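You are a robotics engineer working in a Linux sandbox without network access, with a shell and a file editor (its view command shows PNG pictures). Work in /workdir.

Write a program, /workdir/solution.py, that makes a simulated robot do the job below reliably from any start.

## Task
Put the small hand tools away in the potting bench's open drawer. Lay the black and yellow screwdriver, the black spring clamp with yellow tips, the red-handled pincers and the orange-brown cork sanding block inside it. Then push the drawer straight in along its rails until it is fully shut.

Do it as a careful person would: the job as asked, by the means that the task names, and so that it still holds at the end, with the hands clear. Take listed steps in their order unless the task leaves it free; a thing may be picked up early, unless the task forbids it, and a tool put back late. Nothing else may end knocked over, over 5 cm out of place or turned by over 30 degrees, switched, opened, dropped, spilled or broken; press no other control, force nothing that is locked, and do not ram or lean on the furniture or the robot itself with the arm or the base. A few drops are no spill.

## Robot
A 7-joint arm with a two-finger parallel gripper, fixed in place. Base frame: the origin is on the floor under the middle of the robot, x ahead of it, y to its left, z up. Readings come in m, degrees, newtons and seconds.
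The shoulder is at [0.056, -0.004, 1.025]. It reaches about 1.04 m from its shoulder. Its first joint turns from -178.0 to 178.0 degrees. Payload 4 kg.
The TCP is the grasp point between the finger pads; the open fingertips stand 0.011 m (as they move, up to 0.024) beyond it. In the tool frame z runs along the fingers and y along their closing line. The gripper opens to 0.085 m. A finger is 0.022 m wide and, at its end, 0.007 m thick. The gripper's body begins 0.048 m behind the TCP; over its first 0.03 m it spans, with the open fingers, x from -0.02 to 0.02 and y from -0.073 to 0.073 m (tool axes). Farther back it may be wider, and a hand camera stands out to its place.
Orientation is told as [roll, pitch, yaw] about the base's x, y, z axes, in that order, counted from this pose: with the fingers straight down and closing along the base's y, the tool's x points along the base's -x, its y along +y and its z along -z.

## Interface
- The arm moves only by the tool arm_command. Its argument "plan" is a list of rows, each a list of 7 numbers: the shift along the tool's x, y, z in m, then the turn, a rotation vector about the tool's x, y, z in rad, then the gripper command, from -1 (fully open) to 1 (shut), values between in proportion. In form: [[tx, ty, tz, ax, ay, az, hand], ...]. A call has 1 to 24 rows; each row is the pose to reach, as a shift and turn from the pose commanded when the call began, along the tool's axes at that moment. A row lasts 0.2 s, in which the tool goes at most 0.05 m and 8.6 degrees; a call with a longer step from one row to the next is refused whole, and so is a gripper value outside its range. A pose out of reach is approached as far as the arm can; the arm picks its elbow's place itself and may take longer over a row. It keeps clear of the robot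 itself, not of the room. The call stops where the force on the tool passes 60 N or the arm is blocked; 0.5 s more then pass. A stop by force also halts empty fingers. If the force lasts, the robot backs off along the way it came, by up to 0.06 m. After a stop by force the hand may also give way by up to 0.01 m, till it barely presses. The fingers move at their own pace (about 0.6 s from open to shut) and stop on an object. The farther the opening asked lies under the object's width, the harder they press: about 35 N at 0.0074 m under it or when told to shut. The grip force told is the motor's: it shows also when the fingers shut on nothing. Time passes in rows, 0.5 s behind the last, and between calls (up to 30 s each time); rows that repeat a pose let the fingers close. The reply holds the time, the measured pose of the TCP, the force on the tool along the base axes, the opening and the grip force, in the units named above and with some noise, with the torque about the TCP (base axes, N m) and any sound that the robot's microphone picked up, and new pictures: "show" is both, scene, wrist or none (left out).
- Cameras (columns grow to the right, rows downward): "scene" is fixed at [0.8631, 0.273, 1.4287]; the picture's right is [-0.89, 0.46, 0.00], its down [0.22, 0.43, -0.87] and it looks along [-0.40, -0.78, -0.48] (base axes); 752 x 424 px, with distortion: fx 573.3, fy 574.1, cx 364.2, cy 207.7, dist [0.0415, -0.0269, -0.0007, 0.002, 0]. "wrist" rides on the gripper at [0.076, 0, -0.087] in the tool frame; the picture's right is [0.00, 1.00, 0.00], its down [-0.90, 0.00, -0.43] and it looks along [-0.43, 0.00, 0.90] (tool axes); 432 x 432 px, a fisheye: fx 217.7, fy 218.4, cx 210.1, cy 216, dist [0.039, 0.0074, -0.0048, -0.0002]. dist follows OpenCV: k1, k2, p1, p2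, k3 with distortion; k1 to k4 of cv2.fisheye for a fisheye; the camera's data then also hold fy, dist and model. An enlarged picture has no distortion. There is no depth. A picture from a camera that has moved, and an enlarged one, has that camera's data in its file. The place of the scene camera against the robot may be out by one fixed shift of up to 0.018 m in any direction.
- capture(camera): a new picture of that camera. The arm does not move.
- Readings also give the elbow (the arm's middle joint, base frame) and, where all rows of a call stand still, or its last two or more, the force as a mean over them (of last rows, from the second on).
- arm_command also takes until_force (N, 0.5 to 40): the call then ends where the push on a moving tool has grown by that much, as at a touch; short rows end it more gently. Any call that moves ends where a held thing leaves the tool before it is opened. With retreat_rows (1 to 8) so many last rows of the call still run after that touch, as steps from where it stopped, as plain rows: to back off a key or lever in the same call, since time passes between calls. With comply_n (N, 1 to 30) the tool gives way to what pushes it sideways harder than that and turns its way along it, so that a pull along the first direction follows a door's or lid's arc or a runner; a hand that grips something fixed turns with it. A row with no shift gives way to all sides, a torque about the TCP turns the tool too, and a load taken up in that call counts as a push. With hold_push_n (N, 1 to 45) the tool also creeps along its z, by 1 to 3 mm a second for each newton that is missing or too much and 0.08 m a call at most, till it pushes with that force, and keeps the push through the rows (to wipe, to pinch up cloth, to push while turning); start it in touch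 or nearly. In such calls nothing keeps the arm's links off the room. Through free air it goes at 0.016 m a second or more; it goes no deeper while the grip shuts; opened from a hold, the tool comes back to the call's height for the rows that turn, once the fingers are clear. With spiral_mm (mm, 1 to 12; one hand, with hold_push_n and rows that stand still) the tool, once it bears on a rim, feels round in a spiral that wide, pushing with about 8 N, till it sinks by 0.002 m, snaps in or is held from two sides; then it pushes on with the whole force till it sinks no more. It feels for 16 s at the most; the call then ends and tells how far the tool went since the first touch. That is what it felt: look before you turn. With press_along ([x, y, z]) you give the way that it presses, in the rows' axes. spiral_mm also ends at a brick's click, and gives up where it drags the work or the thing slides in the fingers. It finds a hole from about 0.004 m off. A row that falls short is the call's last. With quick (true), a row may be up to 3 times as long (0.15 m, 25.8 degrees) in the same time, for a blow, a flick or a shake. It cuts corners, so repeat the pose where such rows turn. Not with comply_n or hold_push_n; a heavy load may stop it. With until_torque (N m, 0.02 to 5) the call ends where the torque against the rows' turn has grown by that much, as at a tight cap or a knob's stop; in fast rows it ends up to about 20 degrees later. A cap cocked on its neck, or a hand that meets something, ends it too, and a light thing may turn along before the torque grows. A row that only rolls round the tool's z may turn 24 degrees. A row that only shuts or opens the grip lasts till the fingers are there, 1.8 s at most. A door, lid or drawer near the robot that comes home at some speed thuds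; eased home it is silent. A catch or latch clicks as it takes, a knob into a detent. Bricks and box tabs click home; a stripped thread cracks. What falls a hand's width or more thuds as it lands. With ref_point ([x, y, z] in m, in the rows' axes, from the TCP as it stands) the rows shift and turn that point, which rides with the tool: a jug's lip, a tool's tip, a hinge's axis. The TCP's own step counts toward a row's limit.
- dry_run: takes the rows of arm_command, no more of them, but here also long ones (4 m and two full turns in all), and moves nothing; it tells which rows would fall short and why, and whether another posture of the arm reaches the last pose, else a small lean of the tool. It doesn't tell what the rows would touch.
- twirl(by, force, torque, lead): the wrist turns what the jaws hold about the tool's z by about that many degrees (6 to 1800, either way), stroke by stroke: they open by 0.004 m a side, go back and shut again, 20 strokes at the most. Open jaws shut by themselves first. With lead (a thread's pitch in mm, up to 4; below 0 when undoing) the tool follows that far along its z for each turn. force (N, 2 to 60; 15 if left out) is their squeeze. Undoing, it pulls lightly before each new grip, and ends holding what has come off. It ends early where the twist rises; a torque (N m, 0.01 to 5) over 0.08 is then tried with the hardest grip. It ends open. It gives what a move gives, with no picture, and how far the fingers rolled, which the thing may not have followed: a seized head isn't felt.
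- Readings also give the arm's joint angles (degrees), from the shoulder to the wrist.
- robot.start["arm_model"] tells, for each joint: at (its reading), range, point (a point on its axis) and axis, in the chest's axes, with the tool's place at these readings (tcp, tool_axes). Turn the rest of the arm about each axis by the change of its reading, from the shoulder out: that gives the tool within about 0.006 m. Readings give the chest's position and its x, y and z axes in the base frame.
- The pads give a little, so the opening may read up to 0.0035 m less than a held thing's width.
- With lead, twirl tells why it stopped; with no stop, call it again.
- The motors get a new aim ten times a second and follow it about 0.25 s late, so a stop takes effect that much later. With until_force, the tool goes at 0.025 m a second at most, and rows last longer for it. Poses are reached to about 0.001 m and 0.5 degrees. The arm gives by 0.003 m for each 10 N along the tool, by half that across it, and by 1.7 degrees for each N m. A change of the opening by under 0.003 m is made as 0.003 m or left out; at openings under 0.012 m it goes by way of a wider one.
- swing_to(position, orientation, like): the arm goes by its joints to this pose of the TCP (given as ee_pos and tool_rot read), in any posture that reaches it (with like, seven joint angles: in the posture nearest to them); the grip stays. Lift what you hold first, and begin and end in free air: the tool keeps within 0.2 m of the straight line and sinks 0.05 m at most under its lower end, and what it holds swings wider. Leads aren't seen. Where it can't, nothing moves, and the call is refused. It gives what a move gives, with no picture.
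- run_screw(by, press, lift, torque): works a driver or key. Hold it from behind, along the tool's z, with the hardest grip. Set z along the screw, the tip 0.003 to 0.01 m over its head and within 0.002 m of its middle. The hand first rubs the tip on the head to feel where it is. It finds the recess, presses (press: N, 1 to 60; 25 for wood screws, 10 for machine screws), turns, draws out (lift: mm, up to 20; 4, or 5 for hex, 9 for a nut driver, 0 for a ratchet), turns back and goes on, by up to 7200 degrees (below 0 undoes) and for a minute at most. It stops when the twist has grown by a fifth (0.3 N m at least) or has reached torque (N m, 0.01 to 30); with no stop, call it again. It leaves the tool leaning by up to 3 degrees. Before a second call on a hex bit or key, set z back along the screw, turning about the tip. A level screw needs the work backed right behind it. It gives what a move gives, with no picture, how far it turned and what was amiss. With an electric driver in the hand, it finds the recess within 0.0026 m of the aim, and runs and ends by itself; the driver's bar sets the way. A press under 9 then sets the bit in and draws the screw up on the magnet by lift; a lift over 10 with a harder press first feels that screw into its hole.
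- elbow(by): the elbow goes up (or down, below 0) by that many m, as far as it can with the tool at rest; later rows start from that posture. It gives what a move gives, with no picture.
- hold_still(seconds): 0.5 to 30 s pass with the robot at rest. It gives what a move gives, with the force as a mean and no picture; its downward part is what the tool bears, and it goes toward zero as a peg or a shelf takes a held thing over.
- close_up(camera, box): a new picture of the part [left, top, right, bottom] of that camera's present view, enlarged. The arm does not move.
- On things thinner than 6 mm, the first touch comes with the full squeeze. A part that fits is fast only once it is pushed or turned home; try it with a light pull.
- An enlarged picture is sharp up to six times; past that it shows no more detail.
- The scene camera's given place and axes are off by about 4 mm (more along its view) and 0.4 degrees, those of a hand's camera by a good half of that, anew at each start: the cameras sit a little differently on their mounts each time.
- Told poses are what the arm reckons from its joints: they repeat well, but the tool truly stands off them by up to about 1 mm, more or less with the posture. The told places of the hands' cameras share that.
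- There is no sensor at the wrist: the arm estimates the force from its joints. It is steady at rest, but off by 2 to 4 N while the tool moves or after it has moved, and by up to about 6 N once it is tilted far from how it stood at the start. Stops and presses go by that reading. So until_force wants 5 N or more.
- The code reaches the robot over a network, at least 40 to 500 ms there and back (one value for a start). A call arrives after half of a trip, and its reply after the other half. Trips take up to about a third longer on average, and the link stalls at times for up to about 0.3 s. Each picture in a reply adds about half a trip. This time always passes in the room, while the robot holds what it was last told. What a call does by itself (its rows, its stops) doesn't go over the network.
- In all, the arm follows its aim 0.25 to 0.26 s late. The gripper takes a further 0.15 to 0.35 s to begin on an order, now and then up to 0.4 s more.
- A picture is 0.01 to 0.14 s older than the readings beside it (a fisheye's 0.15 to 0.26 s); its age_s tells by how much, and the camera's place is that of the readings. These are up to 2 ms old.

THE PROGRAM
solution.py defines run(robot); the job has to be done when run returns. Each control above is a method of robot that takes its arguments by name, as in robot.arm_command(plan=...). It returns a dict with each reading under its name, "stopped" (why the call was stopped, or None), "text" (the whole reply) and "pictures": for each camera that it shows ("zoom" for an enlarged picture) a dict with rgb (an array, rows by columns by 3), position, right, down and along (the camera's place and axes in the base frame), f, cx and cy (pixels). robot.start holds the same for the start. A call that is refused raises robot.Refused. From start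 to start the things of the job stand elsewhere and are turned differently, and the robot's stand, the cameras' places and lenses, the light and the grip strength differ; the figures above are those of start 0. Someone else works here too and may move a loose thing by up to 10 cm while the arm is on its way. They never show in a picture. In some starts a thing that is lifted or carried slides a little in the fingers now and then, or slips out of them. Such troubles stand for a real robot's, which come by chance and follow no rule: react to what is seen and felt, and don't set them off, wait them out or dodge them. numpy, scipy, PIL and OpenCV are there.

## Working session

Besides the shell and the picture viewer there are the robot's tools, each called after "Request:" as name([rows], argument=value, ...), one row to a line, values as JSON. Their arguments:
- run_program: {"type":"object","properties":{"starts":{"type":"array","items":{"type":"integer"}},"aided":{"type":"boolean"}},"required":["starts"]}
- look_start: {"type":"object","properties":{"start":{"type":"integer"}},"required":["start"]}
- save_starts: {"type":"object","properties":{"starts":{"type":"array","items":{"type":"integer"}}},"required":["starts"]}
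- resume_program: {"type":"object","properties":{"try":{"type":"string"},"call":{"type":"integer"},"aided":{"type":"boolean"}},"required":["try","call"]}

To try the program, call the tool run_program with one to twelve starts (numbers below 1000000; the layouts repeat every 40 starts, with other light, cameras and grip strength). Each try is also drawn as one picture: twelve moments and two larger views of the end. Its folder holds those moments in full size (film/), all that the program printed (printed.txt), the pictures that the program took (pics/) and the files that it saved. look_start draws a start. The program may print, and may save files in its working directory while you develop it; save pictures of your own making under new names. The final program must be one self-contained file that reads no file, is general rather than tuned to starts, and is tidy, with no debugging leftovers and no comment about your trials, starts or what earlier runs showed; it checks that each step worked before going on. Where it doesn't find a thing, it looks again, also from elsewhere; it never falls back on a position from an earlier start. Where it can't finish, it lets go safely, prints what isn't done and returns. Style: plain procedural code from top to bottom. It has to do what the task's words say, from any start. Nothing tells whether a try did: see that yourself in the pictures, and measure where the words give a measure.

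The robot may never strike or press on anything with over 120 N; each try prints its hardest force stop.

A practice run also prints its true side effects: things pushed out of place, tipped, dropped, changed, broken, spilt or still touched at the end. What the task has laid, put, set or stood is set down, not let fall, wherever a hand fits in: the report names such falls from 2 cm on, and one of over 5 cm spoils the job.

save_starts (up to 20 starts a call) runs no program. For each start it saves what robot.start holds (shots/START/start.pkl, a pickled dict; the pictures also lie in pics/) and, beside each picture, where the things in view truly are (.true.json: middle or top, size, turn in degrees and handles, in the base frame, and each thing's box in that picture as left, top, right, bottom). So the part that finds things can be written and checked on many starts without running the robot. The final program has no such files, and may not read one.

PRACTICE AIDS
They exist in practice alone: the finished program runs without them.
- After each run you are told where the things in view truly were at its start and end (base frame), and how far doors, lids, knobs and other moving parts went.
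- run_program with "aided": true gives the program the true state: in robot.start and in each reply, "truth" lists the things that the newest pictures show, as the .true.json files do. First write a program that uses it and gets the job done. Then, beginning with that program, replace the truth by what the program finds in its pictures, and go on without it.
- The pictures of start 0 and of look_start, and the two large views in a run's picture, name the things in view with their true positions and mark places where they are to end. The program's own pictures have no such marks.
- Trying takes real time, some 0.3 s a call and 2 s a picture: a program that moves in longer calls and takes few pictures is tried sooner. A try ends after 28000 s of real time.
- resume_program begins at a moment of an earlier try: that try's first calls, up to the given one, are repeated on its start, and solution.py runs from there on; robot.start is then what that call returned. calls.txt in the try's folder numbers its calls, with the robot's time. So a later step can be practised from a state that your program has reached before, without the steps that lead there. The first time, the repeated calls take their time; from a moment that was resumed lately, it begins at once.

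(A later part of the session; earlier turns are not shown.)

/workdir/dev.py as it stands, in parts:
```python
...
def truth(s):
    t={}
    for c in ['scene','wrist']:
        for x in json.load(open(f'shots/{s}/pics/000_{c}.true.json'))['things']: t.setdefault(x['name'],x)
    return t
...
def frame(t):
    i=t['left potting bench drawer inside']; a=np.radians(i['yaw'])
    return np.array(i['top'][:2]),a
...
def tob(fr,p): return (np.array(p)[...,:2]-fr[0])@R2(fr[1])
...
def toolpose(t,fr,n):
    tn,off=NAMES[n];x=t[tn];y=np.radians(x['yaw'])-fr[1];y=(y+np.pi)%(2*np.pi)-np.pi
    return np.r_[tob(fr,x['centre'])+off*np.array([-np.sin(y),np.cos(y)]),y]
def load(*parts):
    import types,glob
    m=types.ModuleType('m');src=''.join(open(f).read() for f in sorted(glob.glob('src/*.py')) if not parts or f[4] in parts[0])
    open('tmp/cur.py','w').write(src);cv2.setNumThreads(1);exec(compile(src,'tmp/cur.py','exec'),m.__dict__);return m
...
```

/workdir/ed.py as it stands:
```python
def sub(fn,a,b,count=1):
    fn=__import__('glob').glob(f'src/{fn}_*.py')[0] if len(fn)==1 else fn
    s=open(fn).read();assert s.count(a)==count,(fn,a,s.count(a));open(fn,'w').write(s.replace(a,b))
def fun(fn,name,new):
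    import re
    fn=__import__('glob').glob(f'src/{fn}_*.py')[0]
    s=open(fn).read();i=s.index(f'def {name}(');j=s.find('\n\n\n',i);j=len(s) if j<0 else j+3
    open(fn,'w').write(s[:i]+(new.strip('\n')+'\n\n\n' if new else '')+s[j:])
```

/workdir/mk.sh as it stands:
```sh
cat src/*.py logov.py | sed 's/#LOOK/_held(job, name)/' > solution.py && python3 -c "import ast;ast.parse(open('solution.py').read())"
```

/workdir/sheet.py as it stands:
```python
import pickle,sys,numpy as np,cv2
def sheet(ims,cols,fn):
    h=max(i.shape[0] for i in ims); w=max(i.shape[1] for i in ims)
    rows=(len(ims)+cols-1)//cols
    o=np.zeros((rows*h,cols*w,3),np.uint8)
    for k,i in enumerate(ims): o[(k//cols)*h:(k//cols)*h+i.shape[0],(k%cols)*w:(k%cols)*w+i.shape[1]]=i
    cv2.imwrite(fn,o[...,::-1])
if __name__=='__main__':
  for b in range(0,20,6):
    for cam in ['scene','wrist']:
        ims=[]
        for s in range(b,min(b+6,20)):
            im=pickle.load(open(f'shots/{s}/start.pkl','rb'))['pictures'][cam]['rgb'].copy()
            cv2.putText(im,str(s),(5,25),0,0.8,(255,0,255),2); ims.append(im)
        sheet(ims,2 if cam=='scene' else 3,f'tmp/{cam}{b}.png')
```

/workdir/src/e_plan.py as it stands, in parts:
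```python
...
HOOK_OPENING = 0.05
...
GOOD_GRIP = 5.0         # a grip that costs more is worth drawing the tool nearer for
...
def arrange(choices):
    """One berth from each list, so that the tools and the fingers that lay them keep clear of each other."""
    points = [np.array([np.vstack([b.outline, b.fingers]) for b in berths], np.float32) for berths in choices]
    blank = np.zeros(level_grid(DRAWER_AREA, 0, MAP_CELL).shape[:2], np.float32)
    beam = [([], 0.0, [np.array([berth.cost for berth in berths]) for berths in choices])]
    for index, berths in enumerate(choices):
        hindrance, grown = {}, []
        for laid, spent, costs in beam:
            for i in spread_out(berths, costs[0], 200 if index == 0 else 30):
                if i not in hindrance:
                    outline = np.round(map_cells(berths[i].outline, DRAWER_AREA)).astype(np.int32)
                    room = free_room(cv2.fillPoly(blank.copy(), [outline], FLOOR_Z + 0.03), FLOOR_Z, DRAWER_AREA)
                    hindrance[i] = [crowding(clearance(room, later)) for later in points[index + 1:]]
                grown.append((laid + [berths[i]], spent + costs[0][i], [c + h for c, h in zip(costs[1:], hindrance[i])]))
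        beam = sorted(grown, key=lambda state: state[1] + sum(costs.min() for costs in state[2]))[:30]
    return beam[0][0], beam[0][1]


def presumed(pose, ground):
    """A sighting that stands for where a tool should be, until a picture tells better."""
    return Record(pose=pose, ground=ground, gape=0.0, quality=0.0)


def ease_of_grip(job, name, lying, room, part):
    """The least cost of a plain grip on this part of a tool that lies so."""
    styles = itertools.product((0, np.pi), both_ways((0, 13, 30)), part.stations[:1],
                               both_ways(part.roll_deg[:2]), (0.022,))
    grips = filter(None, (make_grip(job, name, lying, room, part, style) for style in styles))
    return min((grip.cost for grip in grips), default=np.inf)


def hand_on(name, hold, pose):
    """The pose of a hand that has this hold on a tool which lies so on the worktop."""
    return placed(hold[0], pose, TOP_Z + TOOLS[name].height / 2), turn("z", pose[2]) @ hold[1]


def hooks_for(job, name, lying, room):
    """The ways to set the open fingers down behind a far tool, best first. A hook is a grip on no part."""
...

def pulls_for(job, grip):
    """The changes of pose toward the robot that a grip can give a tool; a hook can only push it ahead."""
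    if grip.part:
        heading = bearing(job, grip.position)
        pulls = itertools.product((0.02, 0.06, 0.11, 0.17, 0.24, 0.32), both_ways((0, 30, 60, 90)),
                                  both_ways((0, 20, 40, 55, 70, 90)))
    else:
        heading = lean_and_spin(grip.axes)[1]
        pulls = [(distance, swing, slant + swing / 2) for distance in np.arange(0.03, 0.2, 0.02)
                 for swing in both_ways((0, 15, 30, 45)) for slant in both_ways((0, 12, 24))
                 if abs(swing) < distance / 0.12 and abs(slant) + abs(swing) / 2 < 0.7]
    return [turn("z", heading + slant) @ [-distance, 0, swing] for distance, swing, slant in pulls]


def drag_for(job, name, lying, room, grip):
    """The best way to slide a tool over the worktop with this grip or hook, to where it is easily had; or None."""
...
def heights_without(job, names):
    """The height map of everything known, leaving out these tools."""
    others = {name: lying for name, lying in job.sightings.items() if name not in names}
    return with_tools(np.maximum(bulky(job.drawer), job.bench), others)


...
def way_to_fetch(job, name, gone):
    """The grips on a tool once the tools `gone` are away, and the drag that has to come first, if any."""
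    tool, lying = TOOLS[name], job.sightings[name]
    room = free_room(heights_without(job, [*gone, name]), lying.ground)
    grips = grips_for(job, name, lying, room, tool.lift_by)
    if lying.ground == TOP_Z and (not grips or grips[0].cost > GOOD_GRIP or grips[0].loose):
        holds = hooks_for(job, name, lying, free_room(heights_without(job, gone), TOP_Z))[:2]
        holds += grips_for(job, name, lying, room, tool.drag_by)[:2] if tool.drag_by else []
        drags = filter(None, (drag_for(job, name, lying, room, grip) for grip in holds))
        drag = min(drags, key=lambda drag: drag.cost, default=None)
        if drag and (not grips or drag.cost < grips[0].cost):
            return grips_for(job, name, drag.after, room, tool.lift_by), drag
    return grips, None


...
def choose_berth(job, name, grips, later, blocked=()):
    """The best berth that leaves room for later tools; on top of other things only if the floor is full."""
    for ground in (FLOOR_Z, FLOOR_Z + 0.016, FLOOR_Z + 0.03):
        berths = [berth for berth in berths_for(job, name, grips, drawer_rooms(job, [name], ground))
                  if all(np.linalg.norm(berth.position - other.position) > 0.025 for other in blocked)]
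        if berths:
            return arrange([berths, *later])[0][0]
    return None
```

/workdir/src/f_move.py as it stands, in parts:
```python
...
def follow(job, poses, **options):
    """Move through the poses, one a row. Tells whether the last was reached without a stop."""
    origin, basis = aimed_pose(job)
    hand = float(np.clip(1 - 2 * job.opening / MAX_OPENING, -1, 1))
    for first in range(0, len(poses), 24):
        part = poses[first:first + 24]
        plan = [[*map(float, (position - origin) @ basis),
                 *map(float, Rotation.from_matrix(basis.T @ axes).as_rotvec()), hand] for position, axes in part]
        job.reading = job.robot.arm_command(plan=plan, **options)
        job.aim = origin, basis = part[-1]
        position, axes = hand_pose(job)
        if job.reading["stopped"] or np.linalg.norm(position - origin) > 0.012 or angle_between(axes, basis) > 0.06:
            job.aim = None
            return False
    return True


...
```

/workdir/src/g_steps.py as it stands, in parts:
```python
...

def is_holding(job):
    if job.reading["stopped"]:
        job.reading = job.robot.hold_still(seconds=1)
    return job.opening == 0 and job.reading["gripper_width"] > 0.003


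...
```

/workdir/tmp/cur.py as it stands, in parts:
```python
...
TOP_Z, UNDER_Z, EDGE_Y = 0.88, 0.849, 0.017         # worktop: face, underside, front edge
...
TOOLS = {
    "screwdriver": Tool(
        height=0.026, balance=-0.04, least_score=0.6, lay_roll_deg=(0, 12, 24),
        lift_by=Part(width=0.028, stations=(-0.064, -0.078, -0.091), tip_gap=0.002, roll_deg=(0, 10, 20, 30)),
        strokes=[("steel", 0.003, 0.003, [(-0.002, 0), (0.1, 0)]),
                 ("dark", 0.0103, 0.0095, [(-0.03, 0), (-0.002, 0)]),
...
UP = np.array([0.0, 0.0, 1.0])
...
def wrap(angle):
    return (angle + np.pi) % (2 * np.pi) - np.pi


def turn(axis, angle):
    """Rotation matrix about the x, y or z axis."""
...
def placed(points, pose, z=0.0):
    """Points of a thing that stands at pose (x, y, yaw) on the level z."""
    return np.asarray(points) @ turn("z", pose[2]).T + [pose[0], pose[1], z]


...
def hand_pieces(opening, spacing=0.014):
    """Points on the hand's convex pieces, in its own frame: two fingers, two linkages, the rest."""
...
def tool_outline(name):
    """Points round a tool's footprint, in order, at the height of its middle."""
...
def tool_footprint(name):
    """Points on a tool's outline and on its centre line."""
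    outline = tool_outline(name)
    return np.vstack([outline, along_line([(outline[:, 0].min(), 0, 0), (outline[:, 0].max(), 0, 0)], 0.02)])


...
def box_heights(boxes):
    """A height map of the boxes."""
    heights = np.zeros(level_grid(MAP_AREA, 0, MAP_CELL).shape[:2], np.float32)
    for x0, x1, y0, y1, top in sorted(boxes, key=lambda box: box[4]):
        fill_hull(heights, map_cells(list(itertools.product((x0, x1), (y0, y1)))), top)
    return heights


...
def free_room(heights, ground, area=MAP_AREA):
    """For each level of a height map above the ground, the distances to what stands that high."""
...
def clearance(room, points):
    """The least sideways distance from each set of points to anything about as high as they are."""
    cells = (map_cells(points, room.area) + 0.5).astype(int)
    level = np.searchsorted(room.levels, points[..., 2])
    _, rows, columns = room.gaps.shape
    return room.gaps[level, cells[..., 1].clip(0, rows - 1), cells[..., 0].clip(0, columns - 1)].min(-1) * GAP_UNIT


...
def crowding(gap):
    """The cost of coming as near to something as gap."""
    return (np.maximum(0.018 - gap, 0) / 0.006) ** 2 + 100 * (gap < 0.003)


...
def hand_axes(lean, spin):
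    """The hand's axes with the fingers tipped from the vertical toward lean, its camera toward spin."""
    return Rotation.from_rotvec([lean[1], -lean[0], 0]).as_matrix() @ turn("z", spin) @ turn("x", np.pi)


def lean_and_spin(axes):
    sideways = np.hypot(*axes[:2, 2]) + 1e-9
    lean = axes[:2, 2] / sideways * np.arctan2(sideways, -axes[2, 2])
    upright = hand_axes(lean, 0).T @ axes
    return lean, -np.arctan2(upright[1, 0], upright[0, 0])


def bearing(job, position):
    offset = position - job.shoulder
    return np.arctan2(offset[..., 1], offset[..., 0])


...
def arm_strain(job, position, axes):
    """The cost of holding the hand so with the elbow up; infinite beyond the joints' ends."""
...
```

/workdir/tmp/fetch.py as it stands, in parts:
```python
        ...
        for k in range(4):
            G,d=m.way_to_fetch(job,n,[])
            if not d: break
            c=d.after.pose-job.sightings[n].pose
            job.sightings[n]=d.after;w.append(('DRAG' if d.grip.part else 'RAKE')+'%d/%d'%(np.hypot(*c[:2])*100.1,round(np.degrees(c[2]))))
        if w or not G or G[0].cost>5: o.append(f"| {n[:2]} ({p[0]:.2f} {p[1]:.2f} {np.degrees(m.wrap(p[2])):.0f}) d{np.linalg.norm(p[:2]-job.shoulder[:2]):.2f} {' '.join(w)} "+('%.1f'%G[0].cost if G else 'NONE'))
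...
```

View /workdir/tmp/a.png

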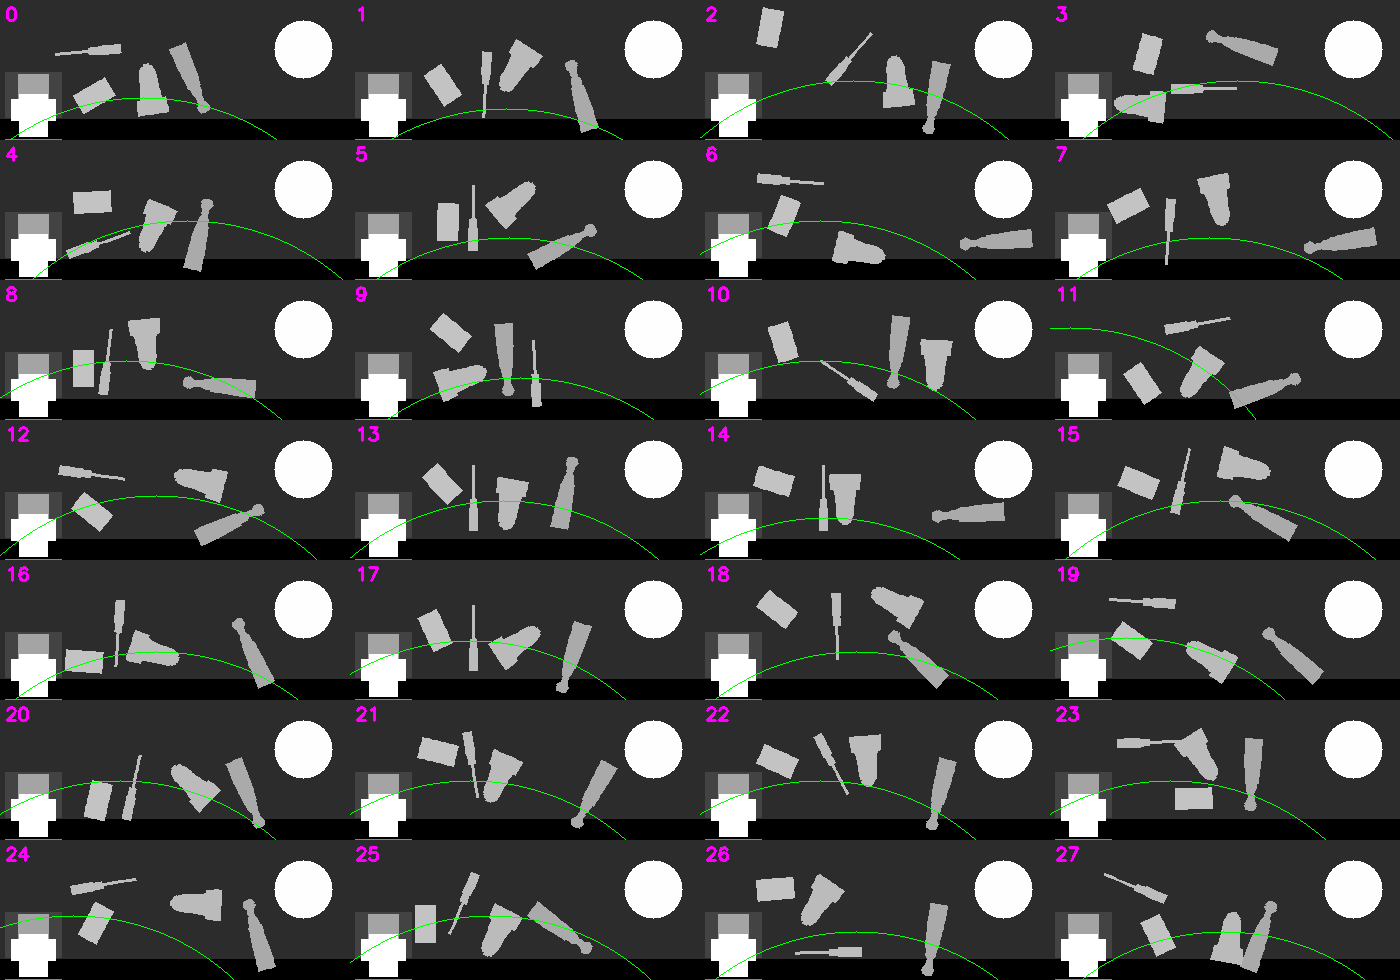

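```bash
cd /workdir && python3 - <<'E'
from dev import *
m=load('abce');np.set_printoptions(precision=3,suppress=True,linewidth=200)
top=m.box_heights([m.WORKTOP]+m.VICE)
t=truth(7);fr=frame(t);n='sanding block'
ly=m.Record(pose=toolpose(t,fr,n),ground=0.88,gape=0)
job=m.Record(shoulder=np.r_[tob(fr,m.SHOULDER),1.025],drawer=m.box_heights(m.DRAWER_WALLS),bench=top,failures=[],sightings={n:ly})
room=m.free_room(m.heights_without(job,[n]),.88);rb=m.free_room(m.heights_without(job,[]),.88)
H=m.hooks_for(job,n,ly,rb);print([(h.cost,h.position) for h in H])
H=m.hooks_for(job,n,ly,room);print([(h.cost,h.position,m.clearance(rb,np.vstack(m.hand_pieces(0.05))@h.axes.T+h.position)) for h in H])
E
```

```text
[(np.float64(-0.2206071650599699), array([-0.187,  0.237,  0.911])), (np.float64(1.3542782783692866), array([-0.186,  0.235,  0.912]))]
[(np.float64(-0.2206071650599699), array([-0.187,  0.237,  0.911]), np.float64(0.00825)), (np.float64(-0.17497549644300525), array([-0.189,  0.24 ,  0.91 ]), np.float64(0.0)), (np.float64(1.3542782783692866), array([-0.186,  0.235,  0.912]), np.float64(0.006500000000000001))]
```

```bash
cd /workdir && python3 - <<'E'
from dev import *
m=load('abce');np.set_printoptions(precision=3,suppress=True,linewidth=200)
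top=m.box_heights([m.WORKTOP]+m.VICE)
t=truth(7);fr=frame(t);n='sanding block'
ly=m.Record(pose=toolpose(t,fr,n),ground=0.88,gape=0);print(ly.pose)
job=m.Record(shoulder=np.r_[tob(fr,m.SHOULDER),1.025],drawer=m.box_heights(m.DRAWER_WALLS),bench=top,failures=[],sightings={n:ly})
room=m.free_room(m.heights_without(job,[n]),.88);rb=m.free_room(m.heights_without(job,[]),.88)
g=m.hooks_for(job,n,ly,rb)[0];tool=m.TOOLS[n]
hand = np.vstack(m.hand_pieces(g.opening)) @ g.hold[1].T + g.hold[0] + tool.height / 2 * m.UP
for c in m.pulls_for(job,g):
    poses=ly.pose+np.linspace(0,1,16)[:,None]*c
    e=m.ease_of_grip(job,n,m.presumed(poses[-1],.88),room,tool.lift_by)
    gs=[m.clearance(room,np.array([m.placed(b,p,.88) for p in poses])) for b in (m.tool_footprint(n),hand)]
    if np.hypot(*c[:2])>0.06 and poses[-1][1]>0.05: print(poses[-1]*[1,1,57.3],round(e,1),[(x[0].round(3).item(),x.min().round(3).item()) for x in gs])
E
```

```text
[-0.156  0.176  0.471]
[-0.171  0.108 -3.   ] 3.0 [(0.0, 0.0), (0.03, 0.0)]
[-0.156  0.106 -3.   ] 2.7 [(0.0, 0.0), (0.03, 0.006)]
[-0.142  0.108 -3.   ] 2.7 [(0.0, 0.0), (0.03, 0.016)]
[-0.128  0.112 -3.   ] 2.9 [(0.0, 0.0), (0.03, 0.025)]
[-0.115  0.119 -3.   ] 3.4 [(0.0, 0.0), (0.03, 0.028)]
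[-0.162  0.106 12.001] inf [(0.0, 0.0), (0.03, 0.0)]
[-0.147  0.107 12.001] inf [(0.0, 0.0), (0.03, 0.009)]
[-0.133  0.11  12.001] inf [(0.0, 0.0), (0.03, 0.017)]
[-0.12   0.116 12.001] inf [(0.0, 0.0), (0.03, 0.023)]
[-0.108  0.125 12.001] inf [(0.0, 0.0), (0.03, 0.028)]
[-0.153  0.106 27.002] inf [(0.0, 0.0), (0.03, 0.0)]
[-0.138  0.108 27.002] inf [(0.0, 0.0), (0.03, 0.009)]
[-0.124  0.114 27.002] inf [(0.0, 0.0), (0.03, 0.016)]
[-0.112  0.122 27.002] inf [(0.0, 0.0), (0.03, 0.023)]
[-0.102  0.132 27.002] inf [(0.0, 0.0), (0.03, 0.026)]
[-0.144  0.107 42.003] inf [(0.0, 0.0), (0.03, 0.003)]
[-0.129  0.111 42.003] 8.2 [(0.0, 0.0), (0.03, 0.01)]
[-0.117  0.118 42.003] 2.3 [(0.0, 0.0), (0.03, 0.016)]
[-0.105  0.128 42.003] 2.2 [(0.0, 0.0), (0.03, 0.022)]
[-0.097  0.139 42.003] 2.5 [(0.0, 0.0), (0.03, 0.026)]
[-0.135  0.109 57.004] 1.9 [(0.0, 0.0), (0.03, 0.004)]
[-0.121  0.115 57.004] 0.9 [(0.0, 0.0), (0.03, 0.011)]
[-0.109  0.124 57.004] 0.9 [(0.0, 0.0), (0.03, 0.016)]
[-0.1    0.135 57.004] 1.0 [(0.0, 0.0), (0.03, 0.021)]
[-0.092  0.148 57.004] 1.3 [(0.0, 0.0), (0.03, 0.025)]
[-0.175  0.088 -3.   ] 2.0 [(0.0, 0.0), (0.03, 0.0)]
[-0.156  0.086 -3.   ] 1.8 [(0.0, 0.0), (0.03, 0.0)]
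[-0.138  0.088 -3.   ] 1.8 [(0.0, 0.0), (0.03, 0.015)]
[-0.12   0.094 -3.   ] 1.9 [(0.0, 0.0), (0.03, 0.023)]
[-0.103  0.103 -3.   ] 2.3 [(0.0, 0.0), (0.03, 0.028)]
[-0.163  0.086 12.001] inf [(0.0, 0.0), (0.03, 0.0)]
[-0.145  0.087 12.001] inf [(0.0, 0.0), (0.03, 0.008)]
[-0.126  0.091 12.001] inf [(0.0, 0.0), (0.03, 0.015)]
[-0.109  0.099 12.001] inf [(0.0, 0.0), (0.03, 0.021)]
[-0.094  0.111 12.001] inf [(0.0, 0.0), (0.03, 0.028)]
[-0.152  0.086 27.002] inf [(0.0, 0.0), (0.03, 0.0)]
[-0.133  0.089 27.002] inf [(0.0, 0.0), (0.03, 0.009)]
[-0.115  0.096 27.002] inf [(0.0, 0.0), (0.03, 0.016)]
[-0.1    0.106 27.002] 3.7 [(0.0, 0.0), (0.03, 0.022)]
[-0.086  0.119 27.002] inf [(0.0, 0.0), (0.03, 0.026)]
[-0.14   0.088 42.003] 2.2 [(0.0, 0.0), (0.03, 0.003)]
[-0.122  0.093 42.003] 1.9 [(0.0, 0.0), (0.03, 0.012)]
[-0.105  0.102 42.003] 1.4 [(0.0, 0.0), (0.03, 0.017)]
[-0.091  0.114 42.003] 1.6 [(0.0, 0.0), (0.03, 0.022)]
[-0.08   0.129 42.003] 1.8 [(0.0, 0.0), (0.03, 0.026)]
[-0.128  0.09  57.004] 1.2 [(0.0, 0.0), (0.03, 0.006)]
[-0.111  0.098 57.004] 0.9 [(0.0, 0.0), (0.03, 0.013)]
[-0.096  0.109 57.004] 0.9 [(0.0, 0.0), (0.03, 0.017)]
[-0.083  0.123 57.004] 0.9 [(0.0, 0.0), (0.03, 0.023)]
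[-0.074  0.139 57.004] 0.9 [(0.0, 0.0), (0.03, 0.026)]
[ -0.171   0.067 -18.001] 1.7 [(0.0, 0.0), (0.03, 0.0)]
[ -0.148   0.066 -18.001] 0.9 [(0.0, 0.0), (0.03, 0.003)]
[ -0.125   0.071 -18.001] 0.8 [(0.0, 0.0), (0.03, 0.02)]
[-0.179  0.068 -3.   ] 1.3 [(0.0, 0.0), (0.03, 0.0)]
[-0.156  0.066 -3.   ] 1.1 [(0.0, 0.0), (0.03, 0.0)]
[-0.133  0.068 -3.   ] 1.1 [(0.0, 0.0), (0.03, 0.013)]
[-0.112  0.076 -3.   ] 1.3 [(0.0, 0.0), (0.03, 0.019)]
[-0.092  0.087 -3.   ] 1.6 [(0.0, 0.0), (0.03, 0.026)]
[-0.165  0.066 12.001] 2.6 [(0.0, 0.0), (0.03, 0.0)]
[-0.142  0.067 12.001] 2.1 [(0.0, 0.0), (0.03, 0.007)]
[-0.12   0.072 12.001] 2.2 [(0.0, 0.0), (0.03, 0.015)]
[-0.099  0.082 12.001] 2.8 [(0.0, 0.0), (0.03, 0.022)]
[-0.081  0.096 12.001] inf [(0.0, 0.0), (0.03, 0.026)]
[-0.151  0.066 27.002] 2.7 [(0.0, 0.0), (0.03, 0.0)]
[-0.128  0.07  27.002] 1.8 [(0.0, 0.0), (0.03, 0.009)]
[-0.106  0.078 27.002] 1.7 [(0.0, 0.0), (0.03, 0.016)]
[-0.087  0.091 27.002] 2.1 [(0.0, 0.0), (0.03, 0.021)]
[-0.071  0.107 27.002] 2.5 [(0.0, 0.0), (0.03, 0.026)]
[-0.136  0.068 42.003] 1.1 [(0.0, 0.0), (0.03, 0.003)]
[-0.114  0.074 42.003] 1.1 [(0.0, 0.0), (0.03, 0.012)]
[-0.094  0.085 42.003] 0.9 [(0.0, 0.0), (0.03, 0.019)]
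[-0.076  0.1   42.003] 0.9 [(0.0, 0.0), (0.03, 0.023)]
[-0.062  0.119 42.003] 1.2 [(0.0, 0.0), (0.03, 0.028)]
[-0.122  0.071 57.004] 0.5 [(0.0, 0.0), (0.03, 0.006)]
[-0.101  0.081 57.004] 0.6 [(0.0, 0.0), (0.03, 0.015)]
[-0.083  0.094 57.004] 0.9 [(0.0, 0.0), (0.03, 0.019)]
[-0.067  0.111 57.004] 0.9 [(0.0, 0.0), (0.03, 0.023)]
[-0.056  0.131 57.004] 0.9 [(0.0, 0.0), (0.03, 0.028)]
[-0.089  0.089 72.005] 0.3 [(0.0, 0.0), (0.03, 0.016)]
[-0.073  0.105 72.005] 0.6 [(0.0, 0.0), (0.03, 0.02)]
[-0.06   0.124 72.005] 0.9 [(0.0, 0.0), (0.03, 0.026)]
[ -0.119   0.051 -18.001] 0.2 [(0.0, 0.0), (0.03, 0.017)]
[-0.103  0.057 -3.   ] 0.8 [(0.0, 0.0), (0.03, 0.02)]
[-0.08   0.071 -3.   ] 1.0 [(0.0, 0.0), (0.03, 0.025)]
[-0.113  0.054 12.001] 1.1 [(0.0, 0.0), (0.03, 0.016)]
[-0.088  0.065 12.001] 1.3 [(0.0, 0.0), (0.03, 0.021)]
[-0.067  0.082 12.001] 2.0 [(0.0, 0.0), (0.03, 0.026)]
[-0.123  0.05  27.002] 1.0 [(0.0, 0.0), (0.03, 0.009)]
[-0.097  0.06  27.002] 1.0 [(0.0, 0.0), (0.03, 0.017)]
[-0.074  0.075 27.002] 1.2 [(0.0, 0.0), (0.03, 0.022)]
[-0.055  0.094 27.002] 1.7 [(0.0, 0.0), (0.03, 0.026)]
[-0.107  0.056 42.003] 0.4 [(0.0, 0.0), (0.03, 0.013)]
[-0.083  0.069 42.003] 0.5 [(0.0, 0.0), (0.03, 0.017)]
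[-0.062  0.087 42.003] 0.9 [(0.0, 0.0), (0.03, 0.024)]
[-0.045  0.108 42.003] 0.9 [(0.0, 0.0), (0.03, 0.028)]
[-0.116  0.052 57.004] 0.2 [(0.0, 0.0), (0.03, 0.006)]
[-0.091  0.063 57.004] 0.2 [(0.0, 0.0), (0.03, 0.015)]
[-0.069  0.079 57.004] 0.2 [(0.0, 0.0), (0.03, 0.02)]
[-0.051  0.1   57.004] 0.7 [(0.0, 0.0), (0.03, 0.024)]
[-0.038  0.123 57.004] 0.9 [(0.0, 0.0), (0.03, 0.029)]
[-0.077  0.073 72.005] 0.2 [(0.0, 0.0), (0.03, 0.016)]
[-0.057  0.092 72.005] 0.2 [(0.0, 0.0), (0.03, 0.021)]
[-0.042  0.114 72.005] 0.7 [(0.0, 0.0), (0.03, 0.026)]
[-0.068  0.055 -3.   ] 0.4 [(0.0, 0.0), (0.03, 0.026)]
[-0.053  0.067 12.001] 1.1 [(0.0, 0.0), (0.03, 0.026)]
[-0.062  0.059 27.002] 0.6 [(0.0, 0.0), (0.03, 0.023)]
[-0.04   0.082 27.002] 1.1 [(0.0, 0.0), (0.03, 0.028)]
[-0.071  0.052 42.003] 0.2 [(0.0, 0.0), (0.03, 0.019)]
[-0.047  0.073 42.003] 0.3 [(0.0, 0.0), (0.03, 0.023)]
[-0.028  0.098 42.003] 0.9 [(0.0, 0.0), (0.03, 0.028)]
[-0.056  0.065 57.004] 0.2 [(0.0, 0.0), (0.03, 0.021)]
[-0.035  0.088 57.004] 0.2 [(0.0, 0.0), (0.03, 0.025)]
[-0.019  0.115 57.004] 0.9 [(0.0, 0.0), (0.03, 0.029)]
[-0.065  0.057 72.005] 0.2 [(0.0, 0.0), (0.03, 0.017)]
[-0.042  0.079 72.005] 0.2 [(0.0, 0.0), (0.03, 0.021)]
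[-0.024  0.104 72.005] 0.2 [(0.0, 0.0), (0.03, 0.025)]
[-0.039  0.053 12.001] 0.8 [(0.0, 0.0), (0.03, 0.025)]
[-0.024  0.069 27.002] 0.6 [(0.0, 0.0), (0.03, 0.028)]
[-0.033  0.059 42.003] 0.2 [(0.0, 0.0), (0.03, 0.023)]
[-0.011  0.087 42.003] 0.4 [(0.0, 0.0), (0.03, 0.029)]
[-0.019  0.076 57.004] 0.2 [(0.0, 0.0), (0.03, 0.026)]
[-0.001  0.107 57.004] 0.5 [(0.0, 0.0), (0.03, 0.029)]
[-0.027  0.066 72.005] 0.2 [(0.0, 0.0), (0.03, 0.022)]
[-0.007  0.095 72.005] 0.2 [(0.0, 0.0), (0.03, 0.026)]
[-0.009  0.056 27.002] 0.2 [(0.0, 0.0), (0.03, 0.026)]
[ 0.006  0.077 42.003] 0.2 [(0.0, 0.0), (0.03, 0.029)]
[-0.003  0.064 57.004] 0.2 [(0.0, 0.0), (0.03, 0.026)]
[ 0.017  0.099 57.004] 0.2 [(0.0, 0.0), (0.03, 0.029)]
[-0.012  0.053 72.005] 0.2 [(0.0, 0.0), (0.03, 0.023)]
[ 0.011  0.085 72.005] 0.2 [(0.0, 0.0), (0.03, 0.026)]
```

```bash
cd /workdir && python3 - <<'E'
from ed import *
fun('e','drag_for','''
def drag_for(job, name, lying, room, grip):
    """The best way to slide a tool over the worktop with this grip or hook, to where it is easily had; or None."""
    tool = TOOLS[name]
    hand = np.vstack(hand_pieces(grip.opening)) @ grip.hold[1].T + grip.hold[0] + tool.height / 2 * UP
    body = np.vstack([tool_footprint(name), hand])
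    spine = [(tool.balance + x, 0, 0) for x in (0, -0.06, 0.06)]
    least_margin = min(placed(spine[0], lying.pose)[1] - EDGE_Y, 0.035 if grip.part else 0.05)
    best, least = None, 99
    for change in pulls_for(job, grip):
        distance = np.hypot(*change[:2])
        poses = lying.pose + np.linspace(0.018 / distance, 1, 15)[:, None] * change
        margins = placed(spine, poses[-1])[:, 1] - EDGE_Y
        cost = grip.cost / 3 + 10 * distance + abs(change[2]) + 30 * max(0.06 - margins.min(), 0)
        if (cost > least or margins[0] < least_margin
                or any(arm_strain(job, *hand_on(name, grip.hold, pose)) > 99 for pose in poses[::-3])):
            continue
        gap = clearance(room, np.vstack([placed(body, pose, TOP_Z) for pose in poses]))
        if gap >= 0.003:
            after = presumed(poses[-1], TOP_Z)
            ease = ease_of_grip(job, name, after, room, tool.lift_by)
            if ease > GOOD_GRIP and tool.drag_by and not grip.part:
                ease = min(ease, GOOD_GRIP + ease_of_grip(job, name, after, room, tool.drag_by))
            cost += ease + crowding(gap) / 4
            if cost < least:
                best, least = Record(grip=grip, after=after, cost=cost), cost
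    return best
''')
E
python3 - 0 < tmp/fetch.py > tmp/o0 2>&1 & python3 - 1 < tmp/fetch.py > tmp/o1 2>&1; wait; sort -n tmp/o0 tmp/o1
for seed in 1 2 3; do python3 - 0 $seed < tmp/fetch.py > tmp/o0 2>&1 & python3 - 1 1$seed < tmp/fetch.py > tmp/o1 2>&1; wait; sort -n tmp/o0 tmp/o1 | grep -E 'NONE| [1-9][0-9]\.[0-9]( |$)'; done
```

```text
0 [ 0.04 -0.62] 11s | sc (-0.13 0.22 -175) d0.86 RAKE7/30 3.1 | pi (0.18 0.14 -67) d0.77 RAKE9/30 1.3
3 [ 0.17 -0.57] 4s | pi (0.18 0.24 162) d0.81 RAKE13/0 0.2
4 [ 0.17 -0.57] 4s | sa (-0.11 0.19 3) d0.81 RAKE11/0 0.5
6 [-0.03 -0.57] 3s | sc (-0.12 0.25 -5) d0.83  8.5 | pi (0.50 0.07 -175) d0.83 DRAG32/0 0.2
7 [ 0.09 -0.62] 6s | pi (0.48 0.07 -170) d0.79 DRAG17/0 DRAG17/0 0.5 | sa (-0.16 0.18 27) d0.83 RAKE9/30 0.9
8 [-0.01 -0.57] 1s | sc (-0.07 0.13 83) d0.70  9.1
9 [ 0.12 -0.62] 4s | pi (0.08 0.13 -86) d0.76 DRAG11/0 0.2
10 [-0.03 -0.57] 7s | pi (0.20 0.16 -97) d0.76 DRAG11/0 0.6
12 [ 0.08 -0.55] 2s | sp (0.21 0.19 166) d0.76 RAKE7/30 0.1
14 [-0.01 -0.62] 3s | pi (0.41 0.09 -176) d0.83 DRAG24/0 2.2 | sa (-0.17 0.19 163) d0.83  5.9
15 [ 0.12 -0.57] 2s | sp (0.19 0.23 -13) d0.81  NONE
18 [ 0.08 -0.6 ] 1s | sp (0.19 0.24 152) d0.86  NONE
19 [-0.16 -0.56] 4s | sc (-0.11 0.25 176) d0.81 RAKE5/-15 1.6 | pi (0.33 0.09 138) d0.82 RAKE7/-30 1.1
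20 [-0.03 -0.57] 7s | pi (0.35 0.09 -68) d0.76 RAKE15/0 0.3
21 [-0.03 -0.57] 8s | sc (-0.02 0.18 -81) d0.75  7.4 | pi (0.34 0.09 -119) d0.75 DRAG17/-60 0.1 | sa (-0.13 0.22 -14) d0.79 RAKE11/0 0.2
22 [-0.03 -0.57] 3s | pi (0.33 0.09 -104) d0.75 DRAG17/-60 0.1
23 [-0.03 -0.57] 5s | sc (-0.09 0.25 2) d0.82  7.9 | pi (0.21 0.15 -93) d0.76 DRAG6/0 1.7
24 [-0.17 -0.55] 4s | sp (0.20 0.18 177) d0.82 RAKE9/15 0.3 | pi (0.38 0.09 106) d0.85 RAKE13/-15 0.9
26 [ 0.08 -0.6 ] 2s | sa (-0.16 0.23 -175) d0.87 RAKE11/45 1.0
27 [ 0.13 -0.6 ] 1s | sc (-0.13 0.23 158) d0.88  8.4
18 [ 0.08 -0.6 ] 5s | sp (0.21 0.22 157) d0.84  NONE | pi (0.26 0.11 -172) d0.74 DRAG6/0 0.4 | sa (-0.15 0.26 33) d0.90  NONE
23 [-0.03 -0.57] 10s | sp (0.08 0.19 -10) d0.77  NONE | pi (0.21 0.19 -178) d0.80 RAKE11/-45 0.2
27 [ 0.13 -0.6 ] 1s | sc (-0.18 0.27 -154) d0.93  NONE
2 [ 0.07 -0.57] 4s | pi (0.28 0.12 -36) d0.72 RAKE5/15 0.2 | sa (-0.15 0.30 -135) d0.90  NONE
6 [-0.03 -0.57] 3s | sc (-0.13 0.30 28) d0.87  10.4
14 [-0.01 -0.62] 1s | pi (0.43 0.13 131) d0.87  NONE
15 [ 0.12 -0.57] 1s | sp (0.23 0.27 134) d0.85  NONE
23 [-0.03 -0.57] 6s | sc (-0.08 0.22 -134) d0.79  NONE | pi (0.26 0.15 -26) d0.78 RAKE7/30 0.4
2 [ 0.07 -0.57] 1s | sa (-0.16 0.32 -127) d0.92  NONE
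6 [-0.03 -0.57] 4s | sc (-0.12 0.27 -166) d0.85 RAKE7/-30 1.7 | pi (0.46 0.07 151) d0.81  NONE
9 [ 0.12 -0.62] 5s | pi (0.09 0.14 -164) d0.76 RAKE7/-30 0.4 | sa (-0.07 0.26 36) d0.90  NONE
27 [ 0.13 -0.6 ] 4s | sc (-0.10 0.22 25) d0.86  10.4 | pi (0.20 0.12 -158) d0.72 RAKE5/-15 0.2
```

```bash
cd /workdir && python3 - <<'E'
from ed import *
fun('e','hooks_for','''
def hook_for(job, name, lying, room, end):
    """The best way to set the fingers down behind a far tool, at its middle (0) or an end (-1, 1); or None.

    A hook is told like a grip, on no part.
    """
    tool = TOOLS[name]
    outline = tool_outline(name)
    station = tool.balance + 0.65 * end * (end * (outline[:, 0] - tool.balance)).max()
    half_width = outline[np.abs(outline[:, 0] - station) < 0.045, 1].max()
    side = np.copysign(1, wrap(bearing(job, np.r_[lying.pose[:2], 0]) - lying.pose[2]))
    hooks = []
    for lean, depth, spare in itertools.product(np.radians(range(25, 61, 7)), (0.72, 0.45), (0.022, 0.012)):
        hold_axes = hand_axes((0, side * lean), side * np.pi / 2)
        tips = np.vstack(hand_pieces(HOOK_OPENING)[:2]) @ hold_axes.T
        touch = (station, side * (half_width + depth * tool.height * np.tan(lean)), (0.5 - depth) * tool.height)
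        offset = touch - tips[tips[:, 2] < tips[:, 2].min() + 1e-4].mean(0)
        position, axes = hand_on(name, (offset + [0, side * spare, 0], hold_axes), lying.pose)
        cost = arm_strain(job, position + 0.03 * UP, axes) + lean + 12 * (0.72 - depth) - 50 * spare + 6 * abs(end)
        if cost < 99 and clearance(room, np.vstack(hand_pieces(HOOK_OPENING)) @ axes.T + position + 0.006 * UP) >= 0.003:
            hooks.append(Record(position=position, axes=axes, opening=HOOK_OPENING, cost=cost, part=None,
                                hold=(offset - [0, side * 0.006, 0], hold_axes), turns=-side * end))
    return min(hooks, key=lambda hook: hook.cost, default=None)
''')
fun('e','pulls_for','''
def pulls_for(job, grip):
    """The changes of pose toward the robot that a grip can give a tool; a hook can only push it ahead."""
    heading = bearing(job, grip.position) if grip.part else lean_and_spin(grip.axes)[1]
    if grip.part:
        pulls = itertools.product((0.02, 0.06, 0.11, 0.17, 0.24, 0.32), both_ways((0, 30, 60, 90)),
                                  both_ways((0, 20, 40, 55, 70, 90)))
    elif grip.turns:
        pulls = [(0.055 * abs(swing), swing, swing / 2) for swing in grip.turns * np.radians((20, 30, 40, 50))]
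    else:
        pulls = [(distance, swing, slant + swing / 2) for distance in np.arange(0.03, 0.2, 0.02)
                 for swing in both_ways((0, 15, 30, 45)) for slant in both_ways((0, 12, 24))
                 if abs(swing) < distance / 0.12 and abs(slant) + abs(swing) / 2 < 0.7]
    return [turn("z", heading + slant) @ [-distance, 0, swing] for distance, swing, slant in pulls]
''')
sub('e','''        holds = hooks_for(job, name, lying, free_room(heights_without(job, gone), TOP_Z))[:2]
''','''        room_round_it = free_room(heights_without(job, gone), TOP_Z)
        holds = [hook_for(job, name, lying, room_round_it, end) for end in (0, -1, 1)]
''')
sub('e','for grip in holds))','for grip in holds if grip))')
sub('e','0.035 if grip.part else 0.05)','0.035 if tool.drag_by else 0.05)')
sub('tmp/fetch.py',"else 'RAKE')","else 'TURN' if d.grip.turns else 'RAKE')")
sub('tmp/fetch.py',"""            G,d=m.way_to_fetch(job,n,[])
""","""            G,d=m.way_to_fetch(job,n,[])
            if not G and not d: G,d=m.way_to_fetch(job,n,[x for x in m.TOOLS if x!=n]);w.append('later')
""")
E
python3 - 0 < tmp/fetch.py > tmp/o0 2>&1 & python3 - 1 < tmp/fetch.py > tmp/o1 2>&1; wait; sort -n tmp/o0 tmp/o1
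for seed in 1 2 3; do python3 - 0 $seed < tmp/fetch.py > tmp/o0 2>&1 & python3 - 1 1$seed < tmp/fetch.py > tmp/o1 2>&1; wait; sort -n tmp/o0 tmp/o1 | grep -E 'NONE| [1-9][0-9]\.[0-9]( |$)'; done
```

```text
0 [ 0.04 -0.62] 9s | sc (-0.13 0.22 -175) d0.86 RAKE7/30 3.1 | pi (0.18 0.14 -67) d0.77 RAKE11/45 0.5
3 [ 0.17 -0.57] 3s | pi (0.18 0.24 162) d0.81 RAKE13/0 0.2
4 [ 0.17 -0.57] 3s | sa (-0.11 0.19 3) d0.81 RAKE11/0 0.5
6 [-0.03 -0.57] 3s | sc (-0.12 0.25 -5) d0.83 TURN1/-20 3.7 | pi (0.50 0.07 -175) d0.83 DRAG32/0 0.2
7 [ 0.09 -0.62] 6s | pi (0.48 0.07 -170) d0.79 DRAG17/0 DRAG17/0 0.5 | sa (-0.16 0.18 27) d0.83 RAKE9/30 0.9
8 [-0.01 -0.57] 1s | sc (-0.07 0.13 83) d0.70  9.1
9 [ 0.12 -0.62] 5s | pi (0.08 0.13 -86) d0.76 DRAG11/0 0.2
10 [-0.03 -0.57] 5s | pi (0.20 0.16 -97) d0.76 DRAG11/0 0.6
12 [ 0.08 -0.55] 2s | sp (0.21 0.19 166) d0.76 RAKE7/30 0.1
14 [-0.01 -0.62] 3s | pi (0.41 0.09 -176) d0.83 DRAG24/0 2.2 | sa (-0.17 0.19 163) d0.83  5.9
15 [ 0.12 -0.57] 2s | sp (0.19 0.23 -13) d0.81 TURN1/-20 2.5
18 [ 0.08 -0.6 ] 4s | sp (0.19 0.24 152) d0.86 later RAKE11/-15 1.5
19 [-0.16 -0.56] 4s | sc (-0.11 0.25 176) d0.81 RAKE5/-15 1.6 | pi (0.33 0.09 138) d0.82 RAKE7/-30 1.1
20 [-0.03 -0.57] 7s | pi (0.35 0.09 -68) d0.76 RAKE15/0 0.3
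21 [-0.03 -0.57] 6s | sc (-0.02 0.18 -81) d0.75  7.4 | pi (0.34 0.09 -119) d0.75 DRAG17/-60 0.1 | sa (-0.13 0.22 -14) d0.79 RAKE11/0 0.2
22 [-0.03 -0.57] 4s | pi (0.33 0.09 -104) d0.75 DRAG17/-60 0.1
23 [-0.03 -0.57] 7s | sc (-0.09 0.25 2) d0.82 TURN4/50 0.4 | pi (0.21 0.15 -93) d0.76 DRAG6/0 1.7
24 [-0.17 -0.55] 3s | sp (0.20 0.18 177) d0.82 RAKE9/15 0.3 | pi (0.38 0.09 106) d0.85 RAKE13/-15 0.9
26 [ 0.08 -0.6 ] 2s | sa (-0.16 0.23 -175) d0.87 RAKE11/45 1.0
27 [ 0.13 -0.6 ] 1s | sc (-0.13 0.23 158) d0.88  8.4
2 [ 0.07 -0.57] 4s | pi (0.28 0.12 -36) d0.72 RAKE5/15 0.2 | sa (-0.15 0.30 -135) d0.90 later NONE
6 [-0.03 -0.57] 2s | sc (-0.13 0.30 28) d0.87  10.4
14 [-0.01 -0.62] 2s | pi (0.43 0.13 131) d0.87 later NONE
2 [ 0.07 -0.57] 2s | sa (-0.16 0.32 -127) d0.92 later NONE
6 [-0.03 -0.57] 3s | sc (-0.12 0.27 -166) d0.85 RAKE7/-30 1.7 | pi (0.46 0.07 151) d0.81 later NONE
```

```bash
cd /workdir && python3 - <<'E'
from ed import *
sub('f','''        job.reading = job.robot.arm_command(plan=plan, **options)
''','''        try:
            job.reading = job.robot.arm_command(plan=plan, **options)
        except job.robot.Refused as refusal:
            print(f"A move was refused: {refusal}")
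            return False
''')
fun('g','is_holding','''
def is_holding(job, name):
    """Whether the tool is still between the shut fingers. If it has gone, that is reported once."""
    if job.reading["stopped"]:
        job.reading = job.robot.hold_still(seconds=1)
    if job.opening == 0 and job.reading["gripper_width"] < 0.003:
        print(f"The {name} slipped out of the fingers.")
        job.opening = 0.02
    return job.opening == 0
''')
s=open('src/g_steps.py').read().replace('is_holding(job)','is_holding(job, name)');open('src/g_steps.py','w').write(s)
sub('e','return beam[0][0], beam[0][1]','return beam[0][0]')
sub('e','arrange([berths, *later])[0][0]','arrange([berths, *later])[0]')
E
sh mk.sh
```

```text
(no output)
```

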